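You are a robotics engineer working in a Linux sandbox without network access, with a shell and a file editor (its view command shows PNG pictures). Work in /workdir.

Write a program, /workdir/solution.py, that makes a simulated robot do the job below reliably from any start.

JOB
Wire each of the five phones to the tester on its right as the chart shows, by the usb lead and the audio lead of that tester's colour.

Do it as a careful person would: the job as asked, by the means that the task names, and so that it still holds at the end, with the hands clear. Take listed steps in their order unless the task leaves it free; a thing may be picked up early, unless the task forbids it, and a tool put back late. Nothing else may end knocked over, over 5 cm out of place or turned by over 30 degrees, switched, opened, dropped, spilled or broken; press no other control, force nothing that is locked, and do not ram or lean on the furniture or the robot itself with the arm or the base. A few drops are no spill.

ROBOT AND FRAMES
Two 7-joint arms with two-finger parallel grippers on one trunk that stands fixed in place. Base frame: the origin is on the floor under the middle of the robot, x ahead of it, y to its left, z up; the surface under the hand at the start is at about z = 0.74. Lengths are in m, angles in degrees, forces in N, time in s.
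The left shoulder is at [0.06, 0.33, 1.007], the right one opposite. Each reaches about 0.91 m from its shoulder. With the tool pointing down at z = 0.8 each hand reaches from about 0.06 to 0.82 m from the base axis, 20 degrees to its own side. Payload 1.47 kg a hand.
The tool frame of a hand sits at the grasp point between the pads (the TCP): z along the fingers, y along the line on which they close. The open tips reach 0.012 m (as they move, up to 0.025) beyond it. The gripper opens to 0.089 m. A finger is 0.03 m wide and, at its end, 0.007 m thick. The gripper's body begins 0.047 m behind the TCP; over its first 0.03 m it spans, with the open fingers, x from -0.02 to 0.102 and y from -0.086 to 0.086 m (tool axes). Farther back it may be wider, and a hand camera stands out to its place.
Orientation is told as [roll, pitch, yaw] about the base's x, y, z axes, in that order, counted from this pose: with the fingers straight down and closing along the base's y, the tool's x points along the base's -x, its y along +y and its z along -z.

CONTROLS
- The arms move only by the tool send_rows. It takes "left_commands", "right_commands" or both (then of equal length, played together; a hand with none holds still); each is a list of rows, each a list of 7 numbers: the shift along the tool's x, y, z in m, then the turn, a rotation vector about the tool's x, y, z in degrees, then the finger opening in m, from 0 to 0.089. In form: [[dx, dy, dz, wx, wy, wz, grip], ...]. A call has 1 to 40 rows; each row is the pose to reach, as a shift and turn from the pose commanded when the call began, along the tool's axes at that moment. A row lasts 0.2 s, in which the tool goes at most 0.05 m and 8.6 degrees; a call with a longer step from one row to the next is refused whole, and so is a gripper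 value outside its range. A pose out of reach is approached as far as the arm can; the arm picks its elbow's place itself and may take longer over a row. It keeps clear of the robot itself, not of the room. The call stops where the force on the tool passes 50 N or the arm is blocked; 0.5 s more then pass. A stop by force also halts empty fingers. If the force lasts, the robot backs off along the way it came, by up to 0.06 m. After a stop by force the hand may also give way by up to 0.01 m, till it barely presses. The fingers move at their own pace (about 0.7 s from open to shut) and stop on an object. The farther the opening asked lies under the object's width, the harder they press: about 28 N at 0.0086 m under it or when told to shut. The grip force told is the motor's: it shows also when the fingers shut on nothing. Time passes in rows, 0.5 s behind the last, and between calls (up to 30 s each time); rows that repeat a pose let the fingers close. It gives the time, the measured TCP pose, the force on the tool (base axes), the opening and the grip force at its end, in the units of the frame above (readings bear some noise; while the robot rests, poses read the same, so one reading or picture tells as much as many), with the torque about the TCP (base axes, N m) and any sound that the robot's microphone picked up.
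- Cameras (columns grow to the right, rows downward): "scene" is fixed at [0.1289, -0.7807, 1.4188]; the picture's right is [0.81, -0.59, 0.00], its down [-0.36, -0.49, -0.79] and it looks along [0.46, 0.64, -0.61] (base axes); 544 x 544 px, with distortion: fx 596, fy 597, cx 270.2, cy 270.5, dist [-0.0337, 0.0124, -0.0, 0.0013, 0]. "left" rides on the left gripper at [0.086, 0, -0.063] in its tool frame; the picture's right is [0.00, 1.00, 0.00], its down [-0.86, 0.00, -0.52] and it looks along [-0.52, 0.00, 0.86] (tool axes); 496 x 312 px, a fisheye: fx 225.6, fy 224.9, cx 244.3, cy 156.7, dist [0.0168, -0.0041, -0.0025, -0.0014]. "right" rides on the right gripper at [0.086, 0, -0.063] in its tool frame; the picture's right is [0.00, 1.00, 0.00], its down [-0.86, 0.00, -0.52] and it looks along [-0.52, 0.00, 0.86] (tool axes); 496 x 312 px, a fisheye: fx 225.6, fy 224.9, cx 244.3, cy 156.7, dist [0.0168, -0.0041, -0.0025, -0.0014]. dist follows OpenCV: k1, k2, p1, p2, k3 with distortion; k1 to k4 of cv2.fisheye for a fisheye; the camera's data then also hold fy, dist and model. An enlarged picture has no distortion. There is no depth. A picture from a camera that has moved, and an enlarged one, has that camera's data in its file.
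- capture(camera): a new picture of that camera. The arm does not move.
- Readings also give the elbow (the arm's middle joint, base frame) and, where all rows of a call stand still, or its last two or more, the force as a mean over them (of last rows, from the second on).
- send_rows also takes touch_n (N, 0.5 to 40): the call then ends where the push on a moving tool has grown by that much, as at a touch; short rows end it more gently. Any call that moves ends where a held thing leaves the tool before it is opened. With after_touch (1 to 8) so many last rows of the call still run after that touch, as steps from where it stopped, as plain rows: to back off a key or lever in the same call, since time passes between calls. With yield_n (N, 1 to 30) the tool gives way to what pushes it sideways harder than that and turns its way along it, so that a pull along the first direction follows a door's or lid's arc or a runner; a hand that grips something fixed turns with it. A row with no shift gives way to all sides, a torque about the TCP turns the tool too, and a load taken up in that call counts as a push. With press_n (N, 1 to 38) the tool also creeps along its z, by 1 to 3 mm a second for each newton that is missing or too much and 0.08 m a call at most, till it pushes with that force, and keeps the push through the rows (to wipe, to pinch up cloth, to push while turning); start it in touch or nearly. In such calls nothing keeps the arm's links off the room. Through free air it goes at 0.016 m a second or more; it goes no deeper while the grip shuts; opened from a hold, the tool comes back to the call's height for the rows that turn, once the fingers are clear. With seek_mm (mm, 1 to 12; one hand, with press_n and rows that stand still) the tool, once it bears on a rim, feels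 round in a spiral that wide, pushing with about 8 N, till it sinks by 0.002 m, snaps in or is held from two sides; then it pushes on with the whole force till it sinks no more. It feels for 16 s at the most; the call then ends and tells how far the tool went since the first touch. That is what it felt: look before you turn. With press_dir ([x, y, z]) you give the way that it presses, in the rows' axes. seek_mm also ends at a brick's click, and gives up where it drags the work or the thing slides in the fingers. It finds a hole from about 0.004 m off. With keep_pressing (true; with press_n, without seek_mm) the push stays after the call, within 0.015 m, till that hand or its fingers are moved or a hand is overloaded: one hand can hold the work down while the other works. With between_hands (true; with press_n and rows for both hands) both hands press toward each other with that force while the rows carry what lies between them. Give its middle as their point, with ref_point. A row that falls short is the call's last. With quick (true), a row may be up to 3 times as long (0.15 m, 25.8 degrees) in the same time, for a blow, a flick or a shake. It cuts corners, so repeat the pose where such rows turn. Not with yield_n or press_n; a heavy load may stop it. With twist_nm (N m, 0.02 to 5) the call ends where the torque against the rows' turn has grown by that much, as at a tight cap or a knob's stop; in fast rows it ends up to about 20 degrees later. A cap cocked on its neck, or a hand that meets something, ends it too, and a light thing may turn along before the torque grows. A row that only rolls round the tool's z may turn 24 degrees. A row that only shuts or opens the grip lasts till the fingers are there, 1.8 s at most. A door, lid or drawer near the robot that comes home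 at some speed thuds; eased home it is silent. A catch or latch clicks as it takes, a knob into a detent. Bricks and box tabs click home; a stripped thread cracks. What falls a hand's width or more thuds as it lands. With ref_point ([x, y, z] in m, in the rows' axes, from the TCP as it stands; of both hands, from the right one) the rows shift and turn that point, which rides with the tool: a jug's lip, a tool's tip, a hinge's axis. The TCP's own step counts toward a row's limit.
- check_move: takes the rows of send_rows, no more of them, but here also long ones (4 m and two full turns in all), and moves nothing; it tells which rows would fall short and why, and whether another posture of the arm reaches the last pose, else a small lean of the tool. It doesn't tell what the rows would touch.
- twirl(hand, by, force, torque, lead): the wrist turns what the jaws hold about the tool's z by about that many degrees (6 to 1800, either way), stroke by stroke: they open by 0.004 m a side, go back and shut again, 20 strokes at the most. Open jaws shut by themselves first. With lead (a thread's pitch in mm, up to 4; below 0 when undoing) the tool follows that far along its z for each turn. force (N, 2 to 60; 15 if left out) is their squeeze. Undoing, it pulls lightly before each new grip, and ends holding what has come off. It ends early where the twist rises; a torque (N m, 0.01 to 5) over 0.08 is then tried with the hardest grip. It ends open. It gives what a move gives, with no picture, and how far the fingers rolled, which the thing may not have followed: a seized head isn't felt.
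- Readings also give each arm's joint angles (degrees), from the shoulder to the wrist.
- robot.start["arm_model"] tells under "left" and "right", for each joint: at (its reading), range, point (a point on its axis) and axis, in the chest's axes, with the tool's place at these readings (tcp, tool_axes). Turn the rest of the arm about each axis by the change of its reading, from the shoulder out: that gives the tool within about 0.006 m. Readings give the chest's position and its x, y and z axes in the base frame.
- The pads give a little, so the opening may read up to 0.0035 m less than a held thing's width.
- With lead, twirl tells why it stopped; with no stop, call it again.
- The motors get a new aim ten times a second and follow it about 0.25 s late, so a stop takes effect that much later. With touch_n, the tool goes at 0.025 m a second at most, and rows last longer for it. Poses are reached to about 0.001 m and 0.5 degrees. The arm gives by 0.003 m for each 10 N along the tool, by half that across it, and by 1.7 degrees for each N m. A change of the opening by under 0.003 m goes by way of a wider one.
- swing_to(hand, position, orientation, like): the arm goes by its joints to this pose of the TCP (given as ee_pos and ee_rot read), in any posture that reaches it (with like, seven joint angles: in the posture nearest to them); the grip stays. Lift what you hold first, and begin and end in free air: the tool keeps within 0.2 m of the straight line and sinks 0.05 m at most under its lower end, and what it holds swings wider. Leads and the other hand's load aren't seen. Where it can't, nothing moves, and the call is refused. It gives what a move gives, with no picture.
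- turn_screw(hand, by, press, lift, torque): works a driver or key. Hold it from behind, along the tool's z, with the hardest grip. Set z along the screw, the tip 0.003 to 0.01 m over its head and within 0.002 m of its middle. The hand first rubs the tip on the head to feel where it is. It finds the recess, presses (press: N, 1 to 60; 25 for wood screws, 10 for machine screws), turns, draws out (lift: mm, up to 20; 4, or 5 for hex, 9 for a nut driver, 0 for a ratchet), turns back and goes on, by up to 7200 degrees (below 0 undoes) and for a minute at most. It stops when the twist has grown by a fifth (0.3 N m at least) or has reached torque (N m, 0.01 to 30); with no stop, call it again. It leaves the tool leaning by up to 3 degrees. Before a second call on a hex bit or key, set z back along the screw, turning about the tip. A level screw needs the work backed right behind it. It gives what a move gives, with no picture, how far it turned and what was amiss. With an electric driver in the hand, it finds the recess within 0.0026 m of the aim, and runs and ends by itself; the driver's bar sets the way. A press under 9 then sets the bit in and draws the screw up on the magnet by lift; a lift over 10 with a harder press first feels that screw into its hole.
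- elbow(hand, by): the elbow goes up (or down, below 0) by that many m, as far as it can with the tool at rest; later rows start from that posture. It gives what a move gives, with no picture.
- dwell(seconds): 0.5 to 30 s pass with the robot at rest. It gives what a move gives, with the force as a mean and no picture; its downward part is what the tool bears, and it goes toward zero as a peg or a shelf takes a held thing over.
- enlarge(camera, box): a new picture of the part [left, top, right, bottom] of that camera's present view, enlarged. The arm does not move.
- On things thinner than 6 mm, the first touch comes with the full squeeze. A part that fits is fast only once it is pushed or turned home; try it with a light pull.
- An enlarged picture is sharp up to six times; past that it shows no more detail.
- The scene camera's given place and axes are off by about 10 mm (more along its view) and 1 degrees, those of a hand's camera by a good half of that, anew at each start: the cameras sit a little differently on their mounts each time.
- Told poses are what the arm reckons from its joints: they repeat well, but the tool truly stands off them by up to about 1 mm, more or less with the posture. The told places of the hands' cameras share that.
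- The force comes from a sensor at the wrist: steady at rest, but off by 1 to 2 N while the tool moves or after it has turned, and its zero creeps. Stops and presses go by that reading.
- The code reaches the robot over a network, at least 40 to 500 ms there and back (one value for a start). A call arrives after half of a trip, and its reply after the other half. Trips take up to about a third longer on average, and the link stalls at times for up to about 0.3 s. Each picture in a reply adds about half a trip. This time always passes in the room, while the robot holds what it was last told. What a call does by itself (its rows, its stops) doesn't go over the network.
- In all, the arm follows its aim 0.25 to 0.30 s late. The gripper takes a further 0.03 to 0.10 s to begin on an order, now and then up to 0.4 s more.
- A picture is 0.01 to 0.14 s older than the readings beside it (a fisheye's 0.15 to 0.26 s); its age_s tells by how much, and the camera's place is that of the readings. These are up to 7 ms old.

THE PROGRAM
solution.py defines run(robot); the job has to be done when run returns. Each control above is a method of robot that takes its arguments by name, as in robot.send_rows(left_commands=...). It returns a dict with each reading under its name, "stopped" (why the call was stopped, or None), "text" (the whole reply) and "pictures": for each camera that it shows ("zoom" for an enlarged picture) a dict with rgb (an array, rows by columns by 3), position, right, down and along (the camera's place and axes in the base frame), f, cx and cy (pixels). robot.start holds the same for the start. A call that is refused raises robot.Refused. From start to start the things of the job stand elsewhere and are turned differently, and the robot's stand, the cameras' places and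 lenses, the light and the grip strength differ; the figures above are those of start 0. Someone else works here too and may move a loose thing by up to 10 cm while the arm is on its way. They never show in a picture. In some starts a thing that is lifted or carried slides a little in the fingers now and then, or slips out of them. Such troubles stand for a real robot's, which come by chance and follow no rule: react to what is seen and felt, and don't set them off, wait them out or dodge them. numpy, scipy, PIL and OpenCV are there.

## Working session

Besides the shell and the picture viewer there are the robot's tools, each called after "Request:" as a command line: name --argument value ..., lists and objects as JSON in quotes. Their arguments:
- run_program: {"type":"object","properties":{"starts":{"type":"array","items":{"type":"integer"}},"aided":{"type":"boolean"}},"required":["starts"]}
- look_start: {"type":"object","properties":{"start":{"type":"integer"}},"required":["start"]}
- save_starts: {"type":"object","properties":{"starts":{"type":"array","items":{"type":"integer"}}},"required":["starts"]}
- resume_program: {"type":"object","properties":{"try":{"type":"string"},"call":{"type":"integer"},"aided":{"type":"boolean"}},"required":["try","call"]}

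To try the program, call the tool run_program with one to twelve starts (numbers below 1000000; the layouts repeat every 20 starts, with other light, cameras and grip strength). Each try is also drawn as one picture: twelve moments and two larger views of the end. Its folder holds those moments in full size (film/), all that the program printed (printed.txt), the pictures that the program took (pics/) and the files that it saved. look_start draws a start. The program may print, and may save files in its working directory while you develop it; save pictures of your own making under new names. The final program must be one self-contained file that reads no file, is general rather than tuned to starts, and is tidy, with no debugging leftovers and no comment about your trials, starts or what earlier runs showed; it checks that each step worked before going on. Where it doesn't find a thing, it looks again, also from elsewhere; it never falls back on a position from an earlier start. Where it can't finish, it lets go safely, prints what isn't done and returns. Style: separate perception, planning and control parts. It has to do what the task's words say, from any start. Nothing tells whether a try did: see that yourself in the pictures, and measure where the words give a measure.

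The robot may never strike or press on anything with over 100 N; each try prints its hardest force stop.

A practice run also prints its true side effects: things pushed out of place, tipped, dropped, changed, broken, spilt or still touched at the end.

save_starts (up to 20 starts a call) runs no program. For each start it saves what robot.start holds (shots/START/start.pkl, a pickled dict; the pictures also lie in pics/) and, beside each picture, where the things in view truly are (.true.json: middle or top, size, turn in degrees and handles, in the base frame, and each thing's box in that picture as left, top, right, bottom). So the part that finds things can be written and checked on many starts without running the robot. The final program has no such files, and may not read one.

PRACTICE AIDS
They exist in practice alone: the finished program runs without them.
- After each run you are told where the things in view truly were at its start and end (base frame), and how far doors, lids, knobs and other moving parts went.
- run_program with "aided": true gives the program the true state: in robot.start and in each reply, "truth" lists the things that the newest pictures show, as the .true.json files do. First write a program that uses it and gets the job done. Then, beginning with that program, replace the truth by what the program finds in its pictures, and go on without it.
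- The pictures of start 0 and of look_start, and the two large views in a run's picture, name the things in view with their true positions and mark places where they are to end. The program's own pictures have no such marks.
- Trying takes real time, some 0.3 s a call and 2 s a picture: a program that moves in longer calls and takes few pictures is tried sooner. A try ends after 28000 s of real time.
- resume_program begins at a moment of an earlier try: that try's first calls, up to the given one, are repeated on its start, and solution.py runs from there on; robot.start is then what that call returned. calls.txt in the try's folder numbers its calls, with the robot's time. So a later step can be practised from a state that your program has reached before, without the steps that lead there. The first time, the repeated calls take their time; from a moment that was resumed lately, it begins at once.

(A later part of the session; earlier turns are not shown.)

View /workdir/tmp/a.png

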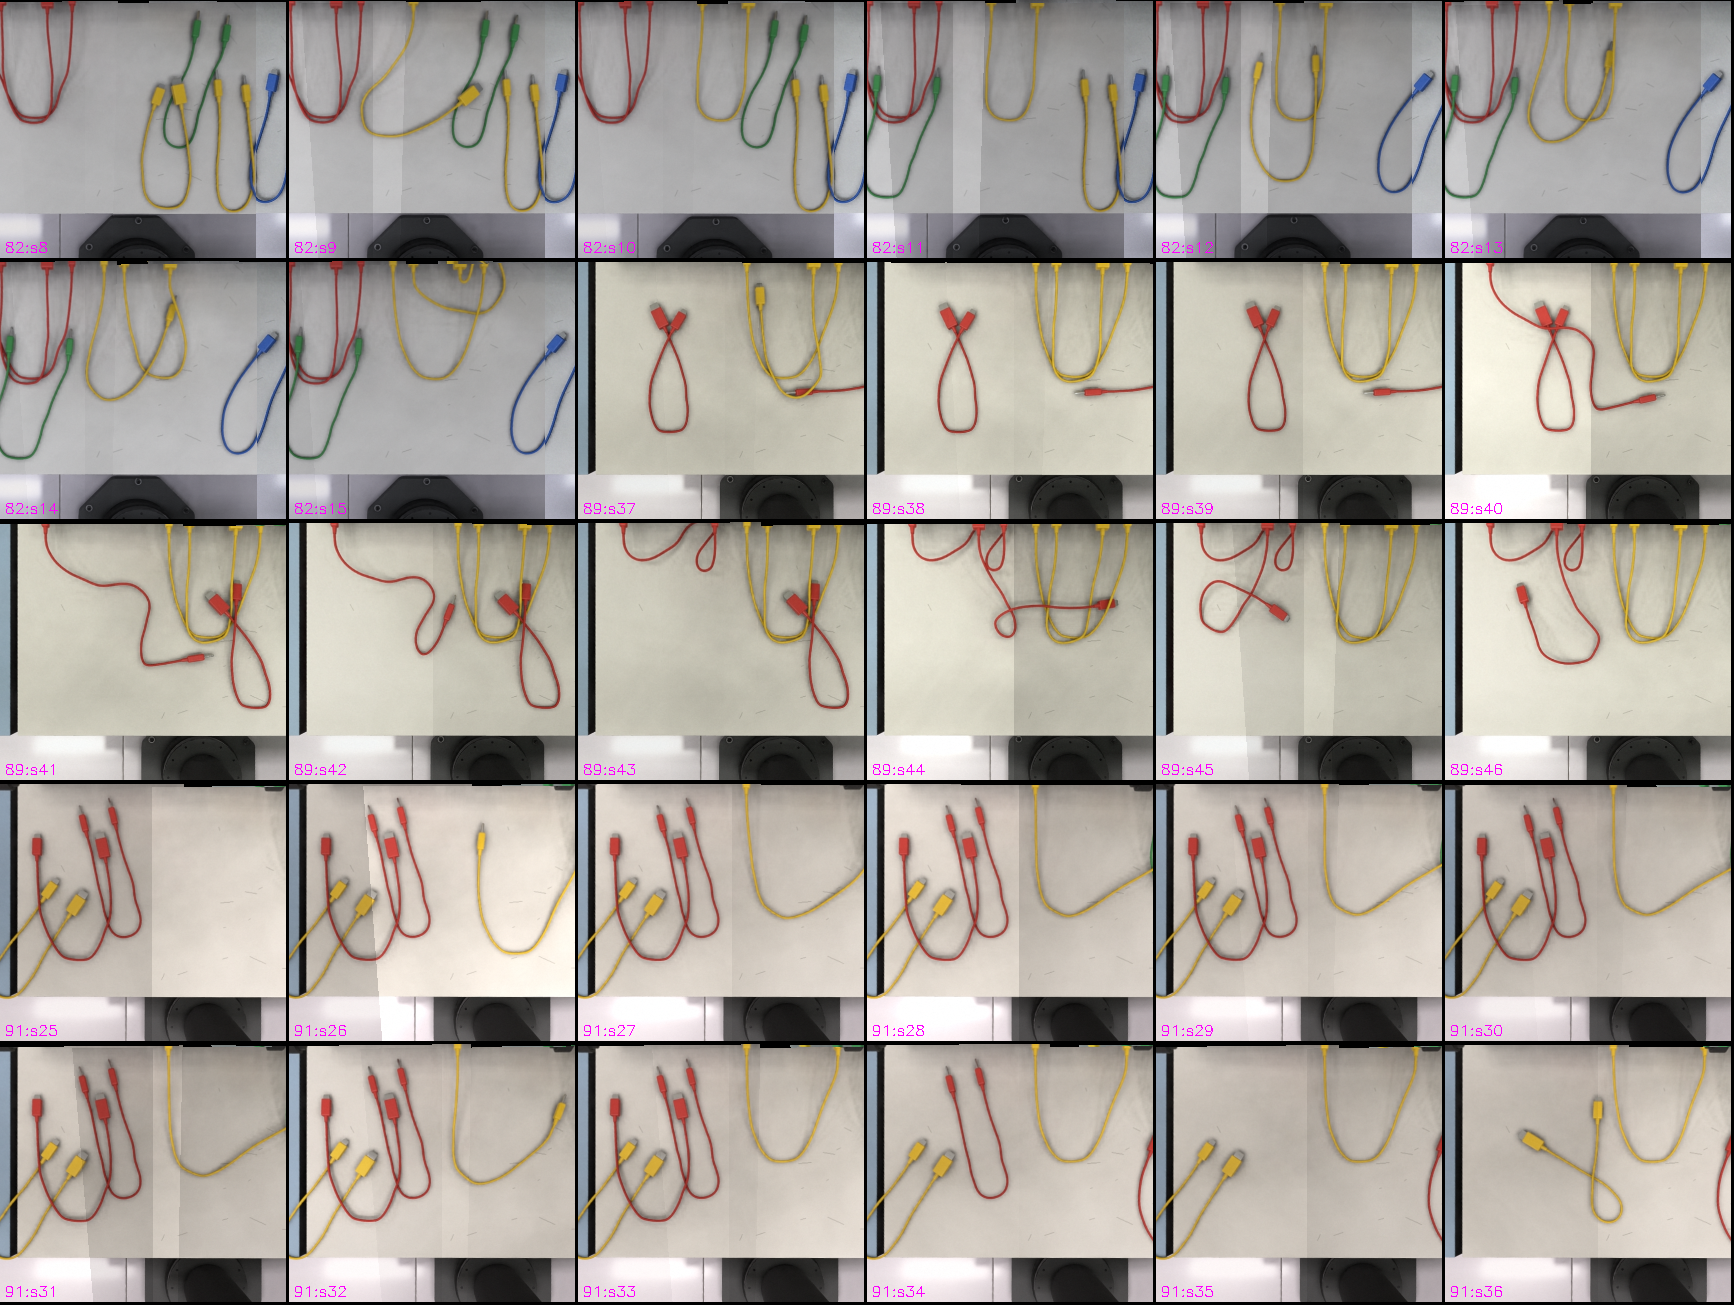

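```bash
cd /workdir; wc -l src/*.py; cat src/00_head.py src/10_view.py src/20_rack.py
```

```text
  149 src/00_head.py
  124 src/10_view.py
  126 src/20_rack.py
  329 src/30_leads.py
  576 src/40_plan.py
  182 src/50_control.py
  381 src/60_skills.py
 1867 total
"""Wires five phones to their testers with the usb and audio leads of each tester's colour.

Each lead is lifted by its bend, which frees it from the others, and laid down in front of its
station; then its plugs are picked up one by one and pushed home. The file has four parts:
the model of the things, perception, planning and control; run() at the end ties them together.

Lengths are in m and angles in radians. Once the rack of stations is found, all places are told
in its frame: the origin lies on the table under the middle of the sockets' face, the first axis
points into the sockets, the second to the left and the third up. A place on the table is a
complex number, ahead + 1j * left, so that multiplying by heading(angle) turns it.
"""
from collections import Counter, defaultdict
from dataclasses import dataclass, field, replace
from functools import cached_property, reduce
from itertools import combinations, product

import cv2
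import numpy as np
from scipy import ndimage
from scipy.optimize import least_squares
from scipy.spatial.transform import Rotation

# ======================================================================================
# Model: the robot and the things of the job
# ======================================================================================

MM = 0.001
DEG = np.pi / 180
UP = np.array([0.0, 0.0, 1.0])

SIDES = {"left": 1, "right": -1}
TOOL_DOWN = np.diag([-1.0, 1.0, -1.0])
FINGER_REACH = 0.026        # from the TCP to the tips of nearly shut fingers
FINGER_HALF_WIDTH = 0.015
FINGER_THICKNESS = 0.007
WIDE_OPEN = 0.089
NOMINAL_TABLE_Z = 0.74

PAINTS = {"red": (3, 0.68), "yellow": (48, 0.75), "green": (129, 0.52), "blue": (220, 0.66), "purple": (270, 0.54)}
COLOURS = list(PAINTS)      # each paint is told by its hue in degrees and its saturation

CABLE_LENGTH = 0.32
CABLE_RADIUS = 0.0015
RELIEF_LENGTH = 0.009       # of the sleeve between a plug's body and its cable
SLEEVE_RADIUS = 0.0028
BODY_HEIGHT = 0.0076
EDGE_RADIUS = 0.002         # of a plug's body


@dataclass(frozen=True)
class PlugShape:
    width: float
    length: float
    pin_length: float
    mouth: tuple            # half the width and half the height of its socket's mouth
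    held_length: float      # of its outline, as the hand's camera sees it lying level in the fingers
    seated_length: float    # by which its body stands out from the face when it is home


PLUGS = {
    "small": PlugShape(0.0122, 0.0225, 0.007, (0.00475, 0.00185), 0.0242, 0.0225),
    "wide": PlugShape(0.0158, 0.026, 0.009, (0.00655, 0.00285), 0.0285, 0.026),
    "audio": PlugShape(0.0095, 0.0225, 0.014, (0.0023, 0.0023), 0.0231, 0.0211),
}

# For each lead: the device, the kind of plug and the offset to the left of the station's middle.
WIRING = {
    "usb": (("phone", "small", 0.0323), ("tester", "wide", -0.0265)),
    "audio": (("phone", "audio", 0.0584), ("tester", "audio", -0.0584)),
}
SOCKET_HEIGHT = 0.0358
SOCKET_RIM = 0.0007
STATION_PITCH = 0.158
PLATE_FRONT = -0.009        # the rack's base plate stands out in front of the face
TABLE_FRONT, TABLE_HALF_WIDTH = -0.3, 0.43
TESTER_OFFSET, TESTER_WIDTH, TESTER_LENGTH, TESTER_TOP = -0.0425, 0.064, 0.115, 0.049


@dataclass(frozen=True)
class Socket:
    colour: str
    lead: str
    device: str
    kind: str
    left: float

    @property
    def key(self):
        return self.colour, self.lead

    @property
    def point(self):
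        return above(1j * self.left, SOCKET_HEIGHT)

    def __str__(self):
        return f"{self.colour} {self.lead} lead into the {self.device}"


def sockets_of(colours):
    """All sockets of a rack whose testers have these colours from left to right."""
    return [Socket(colour, lead, device, kind, ((len(colours) - 1) / 2 - index) * STATION_PITCH + offset)
            for index, colour in enumerate(colours)
            for lead, ends in WIRING.items() for device, kind, offset in ends]


@dataclass(frozen=True)
class Frame:
    """A level frame, given by its origin and yaw in the robot's base frame."""
    origin: np.ndarray
    yaw: float = 0.0

    def to_base(self, points):
        return self.origin + np.asarray(points, float) @ turn(yaw=self.yaw).T

    def from_base(self, points):
        return (np.asarray(points, float) - self.origin) @ turn(yaw=self.yaw)


def heading(angle):
    return np.exp(1j * np.asarray(angle))


def wrap(angle):
    return (angle + np.pi) % (2 * np.pi) - np.pi


def turn(roll=0.0, pitch=0.0, yaw=0.0):
    return Rotation.from_euler("xyz", [roll, pitch, yaw]).as_matrix()


def lattice(aheads, lefts):
    """All places with one of these distances ahead and one of these to the left."""
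    return (np.reshape(aheads, (-1, 1)) + 1j * np.asarray(lefts)).ravel()


def rectangle(back, front, half_width):
    """The corners of a rectangle that lies along the first axis."""
    return lattice([back, front], [-half_width, half_width])[[0, 1, 3, 2]]


def above(places, height):
    """The points at that height over places on the table."""
    return np.stack(np.broadcast_arrays(np.real(places), np.imag(places), height), axis=-1)


def under(point):
    return complex(point[0], point[1])


# ======================================================================================
# Perception: pictures
# ======================================================================================

class View:
    """A picture with its camera's pose in some frame, corrected by the error of the camera's mount."""

    def __init__(self, picture, frame, mount_error):
        self.picture = picture
        self.rgb = picture["rgb"]
        told = np.stack([picture["right"], picture["down"], picture["along"]], axis=1)
        self.position = frame.from_base(picture["position"] + told @ mount_error[:3])
        self.axes = turn(yaw=-frame.yaw) @ told @ Rotation.from_rotvec(mount_error[3:]).as_matrix()

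    def project(self, points):
        picture = self.picture
        x, y, z = np.moveaxis((np.asarray(points) - self.position) @ self.axes, -1, 0)
        if picture.get("model") == "fisheye":
            radius = np.hypot(x, y) + 1e-12
            angle = np.arctan2(radius, z)
            scale = angle * np.polyval([*picture["dist"][::-1], 1.0], angle ** 2) / radius
        else:
            scale = 1 / np.maximum(z, 1e-6)
        return np.stack([picture["f"] * x * scale + picture["cx"],
                         picture.get("fy", picture["f"]) * y * scale + picture["cy"]], axis=-1)

    def shows(self, points, margin=1):
        pixels = self.project(points)
        size = np.array(self.rgb.shape[1::-1])
        return np.all((pixels >= margin) & (pixels <= size - 1 - margin), axis=-1)

    def sample(self, points, images):
        """The values of images that lie like the picture, at a two-dimensional array of points."""
        pixels = self.project(points).astype(np.float32)
        return np.stack([cv2.remap(image, pixels, None, cv2.INTER_LINEAR) for image in images])


def colour_strengths(rgb):
    """For each of the five colours, the share of each pixel that it covers."""
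    image = rgb.astype(np.float32)
    some = image[::4, ::4].reshape(-1, 3)
    top = some.max(axis=1)
    grey = some[(np.ptp(some, axis=1) < 0.25 * top) & (top > 70) & (top < 250)]
    if len(grey) > 50:
        cast = np.median(grey, axis=0)
        image *= cast.mean() / cast
    hue, saturation, value = cv2.split(cv2.cvtColor(image, cv2.COLOR_RGB2HSV))
    strengths = []
    for own_hue, own_saturation in PAINTS.values():
        gap = np.abs(hue - own_hue)
        chroma = np.clip((27 - np.minimum(gap, 360 - gap)) / 10, 0, 1) * saturation * value
        vivid = np.clip((chroma / (value + 10) / own_saturation - 0.2) / 0.62, 0, 1)
        strengths.append(np.maximum(cv2.dilate(vivid, disc(2)) * chroma / (cv2.dilate(chroma, disc(2)) + 1), vivid ** 2))
    return np.stack(strengths)


def disc(radius):
    return cv2.getStructuringElement(cv2.MORPH_ELLIPSE, (2 * radius + 1, 2 * radius + 1))


class Grid:
    """Square cells that cover a level rectangle; images on it have rows ahead and columns to the left."""

    def __init__(self, low, high, cell):
        self.low, self.cell = low, cell
        self.places = np.arange(low.real, high.real, cell)[:, None] + 1j * np.arange(low.imag, high.imag, cell)
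        self.shape = self.places.shape

    def cells(self, length):
        return max(1, round(length / self.cell))

    def pixels(self, places):
        offsets = (np.ravel(places) - self.low) / self.cell
        return np.column_stack([offsets.imag, offsets.real]).astype(np.float32)

    def read(self, image, places):
        """The image's values at places on the table, 0 outside of it."""
        count = np.size(places)
        block = np.resize(self.pixels(places), (count // 256 + 1, 256, 2))
        return cv2.remap(image, block, None, cv2.INTER_LINEAR).ravel()[:count].reshape(np.shape(places))

    def paint(self, mask, places, width=None, value=1):
        """Paints the line of that width through these places, or without a width the area that they bound."""
        pixels = [np.round(16 * self.pixels(places)).astype(np.int32)]
        if width:
            cv2.polylines(mask, pixels, False, value, self.cells(width), shift=4)
        else:
            cv2.fillPoly(mask, pixels, value, shift=4)


class Patch:
    """The colours of thin things in a level plane, as one enlarged view shows them, seen from above."""

    def __init__(self, view, grid, height):
        self.grid = grid
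        self.eye, self.eye_height = under(view.position), view.position[2] - height
        corners = self.eye + lattice([0, 0.1], [0, 0.1]) * heading(np.angle(under(view.axes[:, 2])))
        mapping = cv2.getPerspectiveTransform(np.float32(view.project(above(corners, height))), grid.pixels(corners))
        self.seen, *strengths = (cv2.warpPerspective(image, mapping, grid.shape[::-1]) for image in
                                 [np.ones(view.rgb.shape[:2], np.float32), *colour_strengths(view.rgb)])
        size = tuple(count // grid.cells(0.004) for count in grid.shape[::-1])
        known = cv2.resize(self.seen, size, interpolation=cv2.INTER_AREA) > 0.99
        self.strengths = [self.without_ground(strength, known) for strength in strengths]

    @staticmethod
    def without_ground(strength, known):
        """Takes away what belongs to broad coloured areas, such as mats."""
        coarse = cv2.resize(strength, known.shape[::-1], interpolation=cv2.INTER_AREA)
        lowest = cv2.erode(np.where(known, coarse, 1), np.ones((9, 9), np.uint8))
        ground = cv2.dilate(np.where(known, lowest, 0), np.ones((11, 11), np.uint8))
        ground = cv2.resize(np.minimum(ground, 0.6), strength.shape[::-1])
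        return np.maximum(strength - ground, 0) / (1 - ground)

    def slant(self, place):
        """How far a thing at this place seems to shift for each unit of its height."""
        return (place - self.eye) / self.eye_height


def own_and_other(strengths, colour):
    """The strength of one colour, and that of the strongest other one."""
    others = list(strengths)
    return others.pop(COLOURS.index(colour)), reduce(np.maximum, others)


# ======================================================================================
# Perception: the rack and its sockets
# ======================================================================================

LEAST_CONTRAST = 0.25
# The kinds of socket that are sought, how far off, at which depths of the camera, and how many a hand must see.
CALIBRATION_ROUNDS = [(["wide"], 0.036, (-0.016, 0, 0.016), 4), (PLUGS, 0.01, (-0.008, 0.008), 8), (PLUGS, 0.003, (0,), 12)]


def find_testers(view):
    """Lists (colour, middle of the front edge) of what looks like a tester's top: a patch of its
    colour and size that ends sharply at the far end and on the side away from the camera."""
    grid = Grid(0.3 - 0.7j, 1.05 + 0.7j, 2 * MM)
    length, width, band = grid.cells(TESTER_LENGTH), grid.cells(TESTER_WIDTH), 4
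    on_the_left = grid.places.imag > view.position[1]
    found = []
    for colour, strength in zip(COLOURS, view.sample(above(grid.places, TESTER_TOP), colour_strengths(view.rgb))):
        top = cv2.morphologyEx(strength, cv2.MORPH_CLOSE, disc(7))
        beyond = np.roll(cv2.blur(top, (width, band)), -(length + band) // 2, axis=0)
        strip = cv2.blur(top, (band, length))
        beside = np.where(on_the_left, *(np.roll(strip, way * (width + band) // 2, axis=1) for way in (-1, 1)))
        score = cv2.blur(top, (width, length)) - beyond - beside
        peaks = (score > 0.45) & (score == ndimage.maximum_filter(score, 41))
        found += [(colour, place - TESTER_LENGTH / 2) for place in grid.places[peaks]]
    return found


def find_rack(views):
    """The rack's rough frame and its testers' colours from left to right, or None if they are not
    all seen in a row. The views are told in a frame on the table under the robot."""
    testers = [tester for view in views for tester in find_testers(view)]
    best, best_votes = None, 0
    for _, anchor in testers:
        slots = {}
        for colour, place in testers:
            shift = place - anchor
            slot = round(shift.imag / STATION_PITCH)
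            if abs(shift.imag - slot * STATION_PITCH) < 0.03 and abs(shift.real) < 0.02 + 0.1 * abs(shift.imag):
                slots.setdefault((-slot, colour), []).append(place)
        order = sorted(slots)
        whole = (sorted(colour for _, colour in order) == sorted(COLOURS)
                 and np.all(np.diff([slot for slot, _ in order]) == 1))
        votes = sum(map(len, slots.values()))
        if whole and votes > best_votes:
            places = np.array([np.mean(slots[key]) for key in order])
            yaw = np.median([np.angle(one - other) for one, other in combinations(places, 2)]) - np.pi / 2
            middle = places.mean() - 1j * TESTER_OFFSET * heading(yaw)
            best = Frame(above(middle, NOMINAL_TABLE_Z), yaw), [colour for _, colour in order]
            best_votes = votes
    return best


def mouth_outline(kind, grown):
    """Offsets, left + 1j * up, round a socket's mouth, that far outside of it."""
    half_width, half_height = PLUGS[kind].mouth
    if kind == "audio":
        return (half_width + grown) * heading(np.linspace(0, 2 * np.pi, 24, endpoint=False))
    steps = np.linspace(-0.85, 0.85, 6)
    return np.concatenate([lattice(steps * half_width, [-half_height - grown, half_height + grown]),
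                           lattice([-half_width - grown, half_width + grown], steps * half_height)])


def find_socket(view, socket, reach):
    """The contrast and the middle of the clearest dark mouth in a light rim within reach of the socket's place."""
    if not view.shows(socket.point, margin=10):
        return 0, socket.point
    cell = 0.15 * MM if reach < 0.008 else 0.3 * MM
    span, pad = round(reach / cell), round(0.008 / cell)
    steps = np.arange(-span - pad, span + pad + 1) * cell
    points = socket.point + np.stack(np.meshgrid(0.0, steps, steps, indexing="ij"), axis=-1)[0]
    face = view.sample(points, [view.rgb.astype(np.float32).mean(axis=2)])[0]
    face = np.log(cv2.GaussianBlur(face, (0, 0), 1) + 12)

    def along_outline(grown):
        shifts = mouth_outline(socket.kind, grown) / cell + pad * (1 + 1j)
        return np.stack([face[round(shift.real):, round(shift.imag):][:2 * span + 1, :2 * span + 1] for shift in shifts])

    rises = np.tanh((along_outline(SOCKET_RIM / 2) - along_outline(-0.6 * SOCKET_RIM)) / 0.5)
    score = cv2.GaussianBlur(rises.mean(axis=0) - 0.5 * rises.std(axis=0), (0, 0), 1)
    peak = np.unravel_index(np.argmax(score), score.shape)
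    if score[peak] <= 0:
        return 0, socket.point
    weights = np.clip(score - 0.8 * score[peak], 0, None)
    labels, _ = ndimage.label(weights > 0)
    middle = np.array(ndimage.center_of_mass(weights * (labels == labels[peak])))
    return score[peak], socket.point + np.append(0, (middle - span) * cell)


def adjust(rack, sightings):
    """Fits the rack's frame and the cameras' mount errors to sightings (side, picture, socket, pixel).
    The hands may disagree a little about where the rack is, so each gets its own frame."""
    def unpack(values):
        return {side: (Frame(rack.origin + values[:3] + own[6:], rack.yaw + values[3]), own[:6])
                for side, own in zip(SIDES, values[4:].reshape(2, 9))}

    def misfits(values):
        fitted = unpack(values)
        seen = [(View(picture, *fitted[side]).project(socket.point) - pixel) / (0.003 * picture["f"])
                for side, picture, socket, pixel in sightings]
        return np.concatenate([*seen, values / doubts])

    doubts = np.array([0.03, 0.03, 2 * MM, 0.05] + 2 * ([5 * MM, 5 * MM, 10 * MM] + [0.5 * DEG] * 3 + [0.7 * MM] * 3))
    return unpack(least_squares(misfits, np.zeros(len(doubts)), x_scale=doubts, loss="soft_l1", f_scale=1.5).x)


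def calibrate(rack, shots):
    """Each hand's frame and mount error from shots (side, picture, sockets in it), or None if too few
    sockets are seen. The wide sockets, which are like nothing else, are sought first and farthest,
    and also as they would look from a camera that sits nearer or farther off."""
    fitted = {side: (rack, np.zeros(6)) for side in SIDES}
    for kinds, reach, depths, least in CALIBRATION_ROUNDS:
        sightings = []
        for side, picture, sockets in shots:
            frame, mount_error = fitted[side]
            for socket in (socket for socket in sockets if socket.kind in kinds):
                views = [View(picture, frame, mount_error + [0, 0, depth, 0, 0, 0]) for depth in depths]
                contrast, point, view = max(((*find_socket(view, socket, reach), view) for view in views), key=lambda find: find[0])
                if contrast > LEAST_CONTRAST:
                    sightings.append((side, picture, socket, view.project(point)))
        log('sightings', [sum(sighting[0] == side for sighting in sightings) for side in SIDES])  #DBG
        if any(sum(sighting[0] == side for sighting in sightings) < least for side in SIDES):
            return None
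        fitted = adjust(rack, sightings)
    return fitted
```

```bash
cd /workdir; cat src/30_leads.py
```

```text
# ======================================================================================
# Perception: plugs and cables
# ======================================================================================

TRACE_STEP = 4 * MM


@dataclass(eq=False)
class Plug:
    """A plug's body as seen: its middle on the table, the way that it points and its size."""
    colour: str
    middle: complex
    yaw: float
    length: float
    width: float
    misfit: float = 0.0

    def at(self, offsets):
        return self.middle + offsets * heading(self.yaw)

    @property
    def front(self):
        return self.at(self.length / 2)

    @property
    def tail(self):
        return self.at(-self.length / 2 - RELIEF_LENGTH)

    def unlikeness(self, kind):
        """How badly its size fits that kind, lying flat or on its side, in mm."""
        shape = PLUGS[kind]
        across = min(abs(self.width - shape.width), abs(self.width - BODY_HEIGHT) + 1.5 * MM)
        return (across + 0.4 * abs(self.length - shape.length)) / MM

    @property
    def kind(self):
        return min(PLUGS, key=self.unlikeness)

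    def outline(self, margin=0.0):
        return self.at(rectangle(-self.length / 2 - margin, self.length / 2 + margin, self.width / 2 + margin))

    def pin_outline(self):
        shape = PLUGS[self.kind]
        return self.at(rectangle(0, self.length / 2 + shape.pin_length, shape.mouth[0]))


def outside_of_plug(offsets, length, width, slant):
    """How far offsets lie outside of the outline of a rounded body and its sleeve, seen at a slant."""
    ahead, left = offsets.real, np.abs(offsets.imag)
    sweep = slant * BODY_HEIGHT / 3
    normal = 1j * heading(np.angle(slant))
    body = reduce(np.maximum, [np.abs(ahead) - length / 2 - abs(sweep.real), left - width / 2 - abs(sweep.imag),
                               np.abs((offsets / normal).real) - abs(normal.real) * length / 2 - abs(normal.imag) * width / 2])
    radius = np.interp(ahead, [-length / 2 - RELIEF_LENGTH, -length / 2], [2 * MM, SLEEVE_RADIUS])
    return np.minimum(body, np.maximum(left - radius * np.hypot(1, slant.imag), ahead))


def fit_plug(patch, guess):
    """Fits the outline of a plug to its colour in the patch. Other cables may cover it or lie beside it."""
    window = Grid(-0.021 - 0.014j, 0.022 + 0.0141j, 0.7 * MM)
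    places = guess.at(window.places)
    own, other = own_and_other([patch.grid.read(strength, places) for strength in patch.strengths], guess.colour)
    trusted = np.maximum(1 - 2 * cv2.dilate(other, disc(1)), 0) * patch.grid.read(patch.seen, places)
    slant = patch.slant(guess.middle) / heading(guess.yaw)

    def misfits(values, softness):
        outside = outside_of_plug((window.places - under(values)) / heading(values[2]), *values[3:], slant)
        gap = own - (0.5 - 0.5 * np.tanh(outside / softness))
        weights = trusted / (1 + (gap > 0) * np.square(np.square(np.maximum(outside, 0) / (2.5 * softness))))
        return np.append(gap * weights, (values[3:] - [0.023, 0.012]) / (4 * MM))

    values = np.array([0, 0, 0, guess.length, guess.width])
    for softness in (1.3 * MM, 0.7 * MM):
        fit = least_squares(misfits, values, x_scale=[MM, MM, 0.1, MM, MM], args=(softness,), max_nfev=10, ftol=3e-3)
        values = fit.x
    inside = outside_of_plug((window.places - under(values)) / heading(values[2]), *values[3:], slant) < 0
    misfit = np.sqrt(2 * fit.cost / (trusted[inside].sum() + 1)) + 0.3 * (1 - np.sum(own[inside]) / (inside.sum() + 1))
    return Plug(guess.colour, guess.at(under(values)), wrap(guess.yaw + values[2]), *values[3:], misfit)


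def plug_guesses(grid, strengths, colour):
    """Rough plugs, the likeliest first: thick spots of a colour with a cable behind and none around."""
    own, other = own_and_other(strengths, colour)
    other = cv2.dilate(other, disc(grid.cells(1 * MM)))
    bridged = np.maximum(own, np.minimum(cv2.morphologyEx(own, cv2.MORPH_CLOSE, disc(grid.cells(3.5 * MM))), other))
    thickness = cv2.distanceTransform((bridged > 0.5).astype(np.uint8), cv2.DIST_L2, 3) * grid.cell
    stride = grid.cells(1.6 * MM)
    middles = grid.places[::stride, ::stride][thickness[::stride, ::stride] > 3.1 * MM]
    middles = middles[::1 + len(middles) // 800]
    if not len(middles):
        return []
    maybe_own = np.maximum(bridged, 0.6 * other)
    yaws, widths = np.arange(0, 2 * np.pi, 12 * DEG), (0.0095, 0.015)
    aheads, sides = np.array([-9, -4.5, 0, 4.5, 9]) * MM, np.array([-1, 1])
    scores = []
    for width in widths:
        parts = [(1.0, maybe_own, lattice(aheads, sides * (width / 2 - 1.5 * MM))),
                 (0.5, maybe_own, lattice([-0.016, -0.019, -0.022], [0])),
                 (-0.5, own, lattice(aheads, sides * (width / 2 + 4 * MM))),
                 (-0.4, own, lattice([0.0175], [-0.003, 0, 0.003])),
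                 (-0.3, own, lattice([-0.019], sides * 0.006))]
        scores.append(sum(weight * grid.read(image, middles[:, None, None] + np.outer(heading(yaws), offsets)).mean(axis=-1)
                          for weight, image, offsets in parts))
    scores, guesses = np.array(scores), []
    while scores.max() > 0.9 and len(guesses) < 8:
        which, where, way = np.unravel_index(np.argmax(scores), scores.shape)
        guesses.append(Plug(colour, middles[where], yaws[way], 0.023, widths[which]))
        offsets = (middles - middles[where]) / heading(yaws[way])
        scores[:, (np.abs(offsets.real) < 0.018) & (np.abs(offsets.imag) < 0.008)] = 0
    return guesses


def trace_cable(grid, ridge, start, yaw, ends=()):
    """Follows a cable from a start by a beam search. For each plug of ends that a cable of the right
    length can reach, and under None for the best open path, gives (share of it seen, path)."""
    turns = np.array([0, -6, 6, -14, 14, -26, 26]) * DEG
    places, ways, scores = np.array([start]), heading([yaw]), np.zeros(1)
    history, results = [], {}

    def path_to(index):
        path = []
        for earlier, parents in reversed(history):
            path.append(earlier[index])
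            index = parents[index]
        return np.array([start, *path[::-1]])

    for count in range(1, round(1.08 * CABLE_LENGTH / TRACE_STEP) + 1):
        ways = ways[:, None] * heading(turns)
        gains = grid.read(ridge, places[:, None, None] + ways[..., None] * [TRACE_STEP / 2, TRACE_STEP]).mean(axis=-1)
        scores = (scores[:, None] + gains - 1.2 * turns ** 2).ravel()
        places, ways = (places[:, None] + TRACE_STEP * ways).ravel(), ways.ravel()
        order = np.argsort(-scores)
        cells = np.round(places / (2.5 * MM))
        keys = 1e6 * cells.real + 1e2 * cells.imag + np.round(np.angle(ways) / (15 * DEG))
        kept = order[np.sort(np.unique(keys[order], return_index=True)[1])[:200]]
        places, ways, scores = places[kept], ways[kept], scores[kept]
        history.append((places, kept // len(turns)))
        length = count * TRACE_STEP
        if count == round(0.88 * CABLE_LENGTH / TRACE_STEP):
            results[None] = scores[0] / count, path_to(0)
        for end in ends if length > 0.82 * CABLE_LENGTH else []:
            misses = np.abs((places - end.tail) / (3 * MM)) ** 2 + np.abs((ways - heading(end.yaw)) / 0.5) ** 2
            shares = (scores - misses - ((length - CABLE_LENGTH) / 0.015) ** 2) / count
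            if shares.max() > results.get(end, (0.5,))[0]:
                results[end] = shares.max(), path_to(shares.argmax())
    return results


@dataclass(eq=False)
class End:
    """A loose end of a lead: its socket, its plug if that is seen, and its cable's path from there on in even steps."""
    socket: Socket
    plug: Plug = None
    path: np.ndarray = None


@dataclass(eq=False)
class Lead:
    """A lead that is not yet fully plugged in."""
    ends: list
    whole: bool             # whether its cable is followed all the way from one loose plug to the other

    @property
    def key(self):
        return self.ends[0].socket.key

    @property
    def colour(self):
        return self.ends[0].socket.colour

    @property
    def half_wired(self):
        return len(self.ends) == 1

    @property
    def plugs(self):
        return [end.plug for end in self.ends if end.plug]

    @property
    def paths(self):
        return [end.path for end in self.ends if end.path is not None]

    @cached_property
    def course(self):
        """Places in small steps all along its cable and its plugs."""
        cables = [np.interp(np.arange(0, len(path) - 1, 0.4), range(len(path)), path) for path in self.paths]
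        return np.concatenate([*cables[:1 if self.whole else 2], *(np.linspace(plug.tail, plug.front, 20) for plug in self.plugs)])


class Table:
    """What some views show of the leads on the table."""

    def __init__(self, views, grid, height=BODY_HEIGHT / 2, expected=()):
        """The expected plugs are sought first, where they were last seen."""
        self.grid, self.expected = grid, expected
        self.patches = [Patch(view, grid, height) for view in views]
        self.strengths = np.zeros((len(COLOURS), *grid.shape), np.float32)
        nearest = np.full(grid.shape, np.inf)
        for patch in self.patches:
            aside = np.abs(grid.places[0].imag - patch.eye.imag)
            better = (cv2.erode(patch.seen, disc(3)) > 0.99) & (aside < nearest)
            np.copyto(self.strengths, patch.strengths, where=better)
            np.copyto(nearest, aside, where=better)
        self.found = {}

    def plugs(self, colour):
        """The loose plugs of a colour."""
        if colour not in self.found:
            plugs, expected = [], [plug for plug in self.expected if plug.colour == colour]
            for guess in expected + plug_guesses(self.grid, self.strengths, colour):
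                corners = guess.at(lattice([-0.022, 0.018], [-0.012, 0.012]))
                plug = fit_plug(max(self.patches, key=lambda patch: self.grid.read(patch.seen, corners).sum()
                                    - abs(patch.slant(guess.middle))), guess)
                is_new = all(abs(plug.middle - other.middle) > 7 * MM for other in plugs)
                on_table = abs(plug.middle.imag) < TABLE_HALF_WIDTH + 0.02
                if is_new and on_table and plug.misfit < 0.45 and plug.unlikeness(plug.kind) < 4:
                    plugs.append(plug)
            self.found[colour] = plugs
        return self.found[colour]

    def ridge(self, colour):
        """High along the middle of that colour's cables, and fair where they may be hidden or out of sight."""
        own, other = own_and_other(self.strengths, colour)
        hidden = np.maximum(other, self.grid.places.real < TABLE_FRONT - 0.06)
        return cv2.GaussianBlur(np.maximum(own, 0.55 * hidden), (0, 0), 0.7 * MM / self.grid.cell)

    def leads(self, colour, sockets, seated):
        """The leads of a colour that have open sockets; the plugs seen are shared out by size and cable."""
        groups = [group for name in WIRING
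                  if (group := [socket for socket in sockets if socket.key == (colour, name) and socket not in seated])]
        if not groups:
            return []
        plugs, ridge = self.plugs(colour)[:6], self.ridge(colour)
        traces = {plug: trace_cable(self.grid, ridge, plug.tail, plug.yaw + np.pi, set(plugs) - {plug}) for plug in plugs}

        def readings(sockets):
            for pair in product([None, *plugs], repeat=len(sockets)):
                seen = [plug for plug in pair if plug]
                if len(set(seen)) < len(seen):
                    continue
                links = [(*traces[one][other], one) for one in seen for other in seen if other in traces[one]]
                if links:
                    share, path, start = max(links, key=lambda link: link[0])
                    paths = {plug: path if plug is start else path[::-1] for plug in seen}
                else:
                    share = max((traces[plug][None][0] for plug in seen), default=0.6)
                    paths = {plug: traces[plug][None][1] for plug in seen}
                cost = 25 * (0.8 - share) + sum(plug.unlikeness(socket.kind) + 3 * plug.misfit if plug else 8
                                                for plug, socket in zip(pair, sockets))
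                if len(seen) == 2:
                    cost += 4 * (not links) + 0.5 * (seen[0].middle.imag < seen[1].middle.imag)
                yield cost, Lead([End(socket, plug, paths.get(plug)) for socket, plug in zip(sockets, pair)], bool(links))

        def shares_no_plug(choice):
            seen = [plug for _, lead in choice for plug in lead.plugs]
            return len(set(seen)) == len(seen)

        choices = filter(shares_no_plug, product(*(list(readings(group)) for group in groups)))
        leads = [lead for _, lead in min(choices, key=lambda choice: sum(cost for cost, _ in choice))]
        for lead in leads:
            if lead.half_wired and not lead.plugs:
                lead.ends[0].path = self.path_to_rack(next(socket for socket in seated if socket.key == lead.key))
        return leads

    def path_to_rack(self, socket):
        """The path of the cable that hangs from a socket, from its far end on, or None."""
        tail = complex(-PLUGS[socket.kind].length - RELIEF_LENGTH, socket.left)
        slant = min((patch.slant(tail) for patch in self.patches), key=abs)
        start = tail + slant * (SOCKET_HEIGHT - BODY_HEIGHT / 2)
        share, path = trace_cable(self.grid, self.ridge(socket.colour), start, np.pi)[None]
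        return path[::-1] if share > 0.55 else None

    def cover(self, colour, places):
        """How strongly other colours show, instead of this one, at these places."""
        own, other = own_and_other([self.grid.read(strength, places) for strength in self.strengths], colour)
        return other * (own < 0.4)


def find_cable_again(table, colour, piece):
    """The small shift at which a piece of cable shows in another view, or None."""
    shifts = lattice(*[np.arange(-0.008, 0.0081, 0.0005)] * 2)
    shares = table.grid.read(table.ridge(colour), shifts[:, None] + piece).mean(axis=1) - 8 * np.abs(shifts)
    return shifts[shares.argmax()] if shares.max() > 0.62 else None


def patch_before_rack(view, point):
    """What a view shows round a point before the face, in the level plane through it."""
    low, high = under(point) - 0.045 - 0.02j, under(point) + 0.018 + 0.02j
    return Patch(view, Grid(low, complex(min(high.real, -3 * MM), high.imag), 0.3 * MM), point[2])


def find_held_plug(view, socket, front):
    """The middle of the front of a held plug's body, which should be about that point, and the angle by
    which it points down; None if it is not seen. A plug that points down looks shorter; it was taken
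    with its lowest edge on the table. The sleeve tells where it is sideways, as no finger hides that."""
    shape, patch = PLUGS[socket.kind], patch_before_rack(view, front)
    plug = fit_plug(patch, Plug(socket.colour, under(front) - shape.length / 2, 0.0, shape.length, shape.width))
    rear = plug.at(-plug.length / 2)
    log('fit', cmm(plug.front - under(front)), 'yaw %.1f %.1fx%.1f m%.2f' % (plug.yaw / DEG, plug.length * 1e3, plug.width * 1e3, plug.misfit))  #DBG
    if plug.misfit > 0.5 or abs(plug.front - under(front)) > 8 * MM:
        return None

    slant, droops = patch.slant(rear).real, np.arange(-12, 45, 0.5) * DEG
    sines, cosines = np.sin(droops), np.cos(droops)
    changes = ((shape.length - 2 * EDGE_RADIUS) * (cosines - 1 - slant * sines)
               + (BODY_HEIGHT - 2 * EDGE_RADIUS) * (sines + slant * (cosines - 1)))
    best = np.argmin(np.abs(shape.held_length + changes - plug.length))
    rises = np.maximum(shape.pin_length * sines + (shape.mouth[1] - BODY_HEIGHT / 2) * cosines, -shape.length * sines)
    rise = max(rises[best], 0)

    lefts = front[1] + np.arange(-25, 26) * 0.2 * MM
    sleeve = lattice(rear.real - slant * BODY_HEIGHT / 3 - np.arange(1, 5) * MM, lefts).reshape(4, -1)
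    weights = np.clip(patch.grid.read(patch.strengths[COLOURS.index(socket.colour)], sleeve).mean(axis=0) - 0.2, 1e-6, None)
    ahead = plug.front.real - rise * patch.slant(plug.front).real
    return np.array([ahead, np.average(lefts, weights=weights), front[2] + rise]), droops[best]


def seat_gap(view, socket):
    """How far the plug in a socket stands out from where a seated one ends, or None if there is none."""
    shape, patch = PLUGS[socket.kind], patch_before_rack(view, socket.point)
    rear, step = complex(-shape.seated_length, socket.left), 0.25 * MM
    aheads, lefts = np.arange(0.008, -0.012, -step), np.arange(-0.012, 0.012, step)
    own = patch.grid.read(patch.strengths[COLOURS.index(socket.colour)], rear + lattice(aheads, lefts))
    widths = own.reshape(len(aheads), -1).sum(axis=1) * step
    body = np.median(widths[:16])
    if body < 0.7 * shape.width:
        return None
    end = aheads[np.argmax(widths < body - 0.3 * (shape.width - 2 * SLEEVE_RADIUS))]
    return -end - patch.slant(rear).real * BODY_HEIGHT / 3
```

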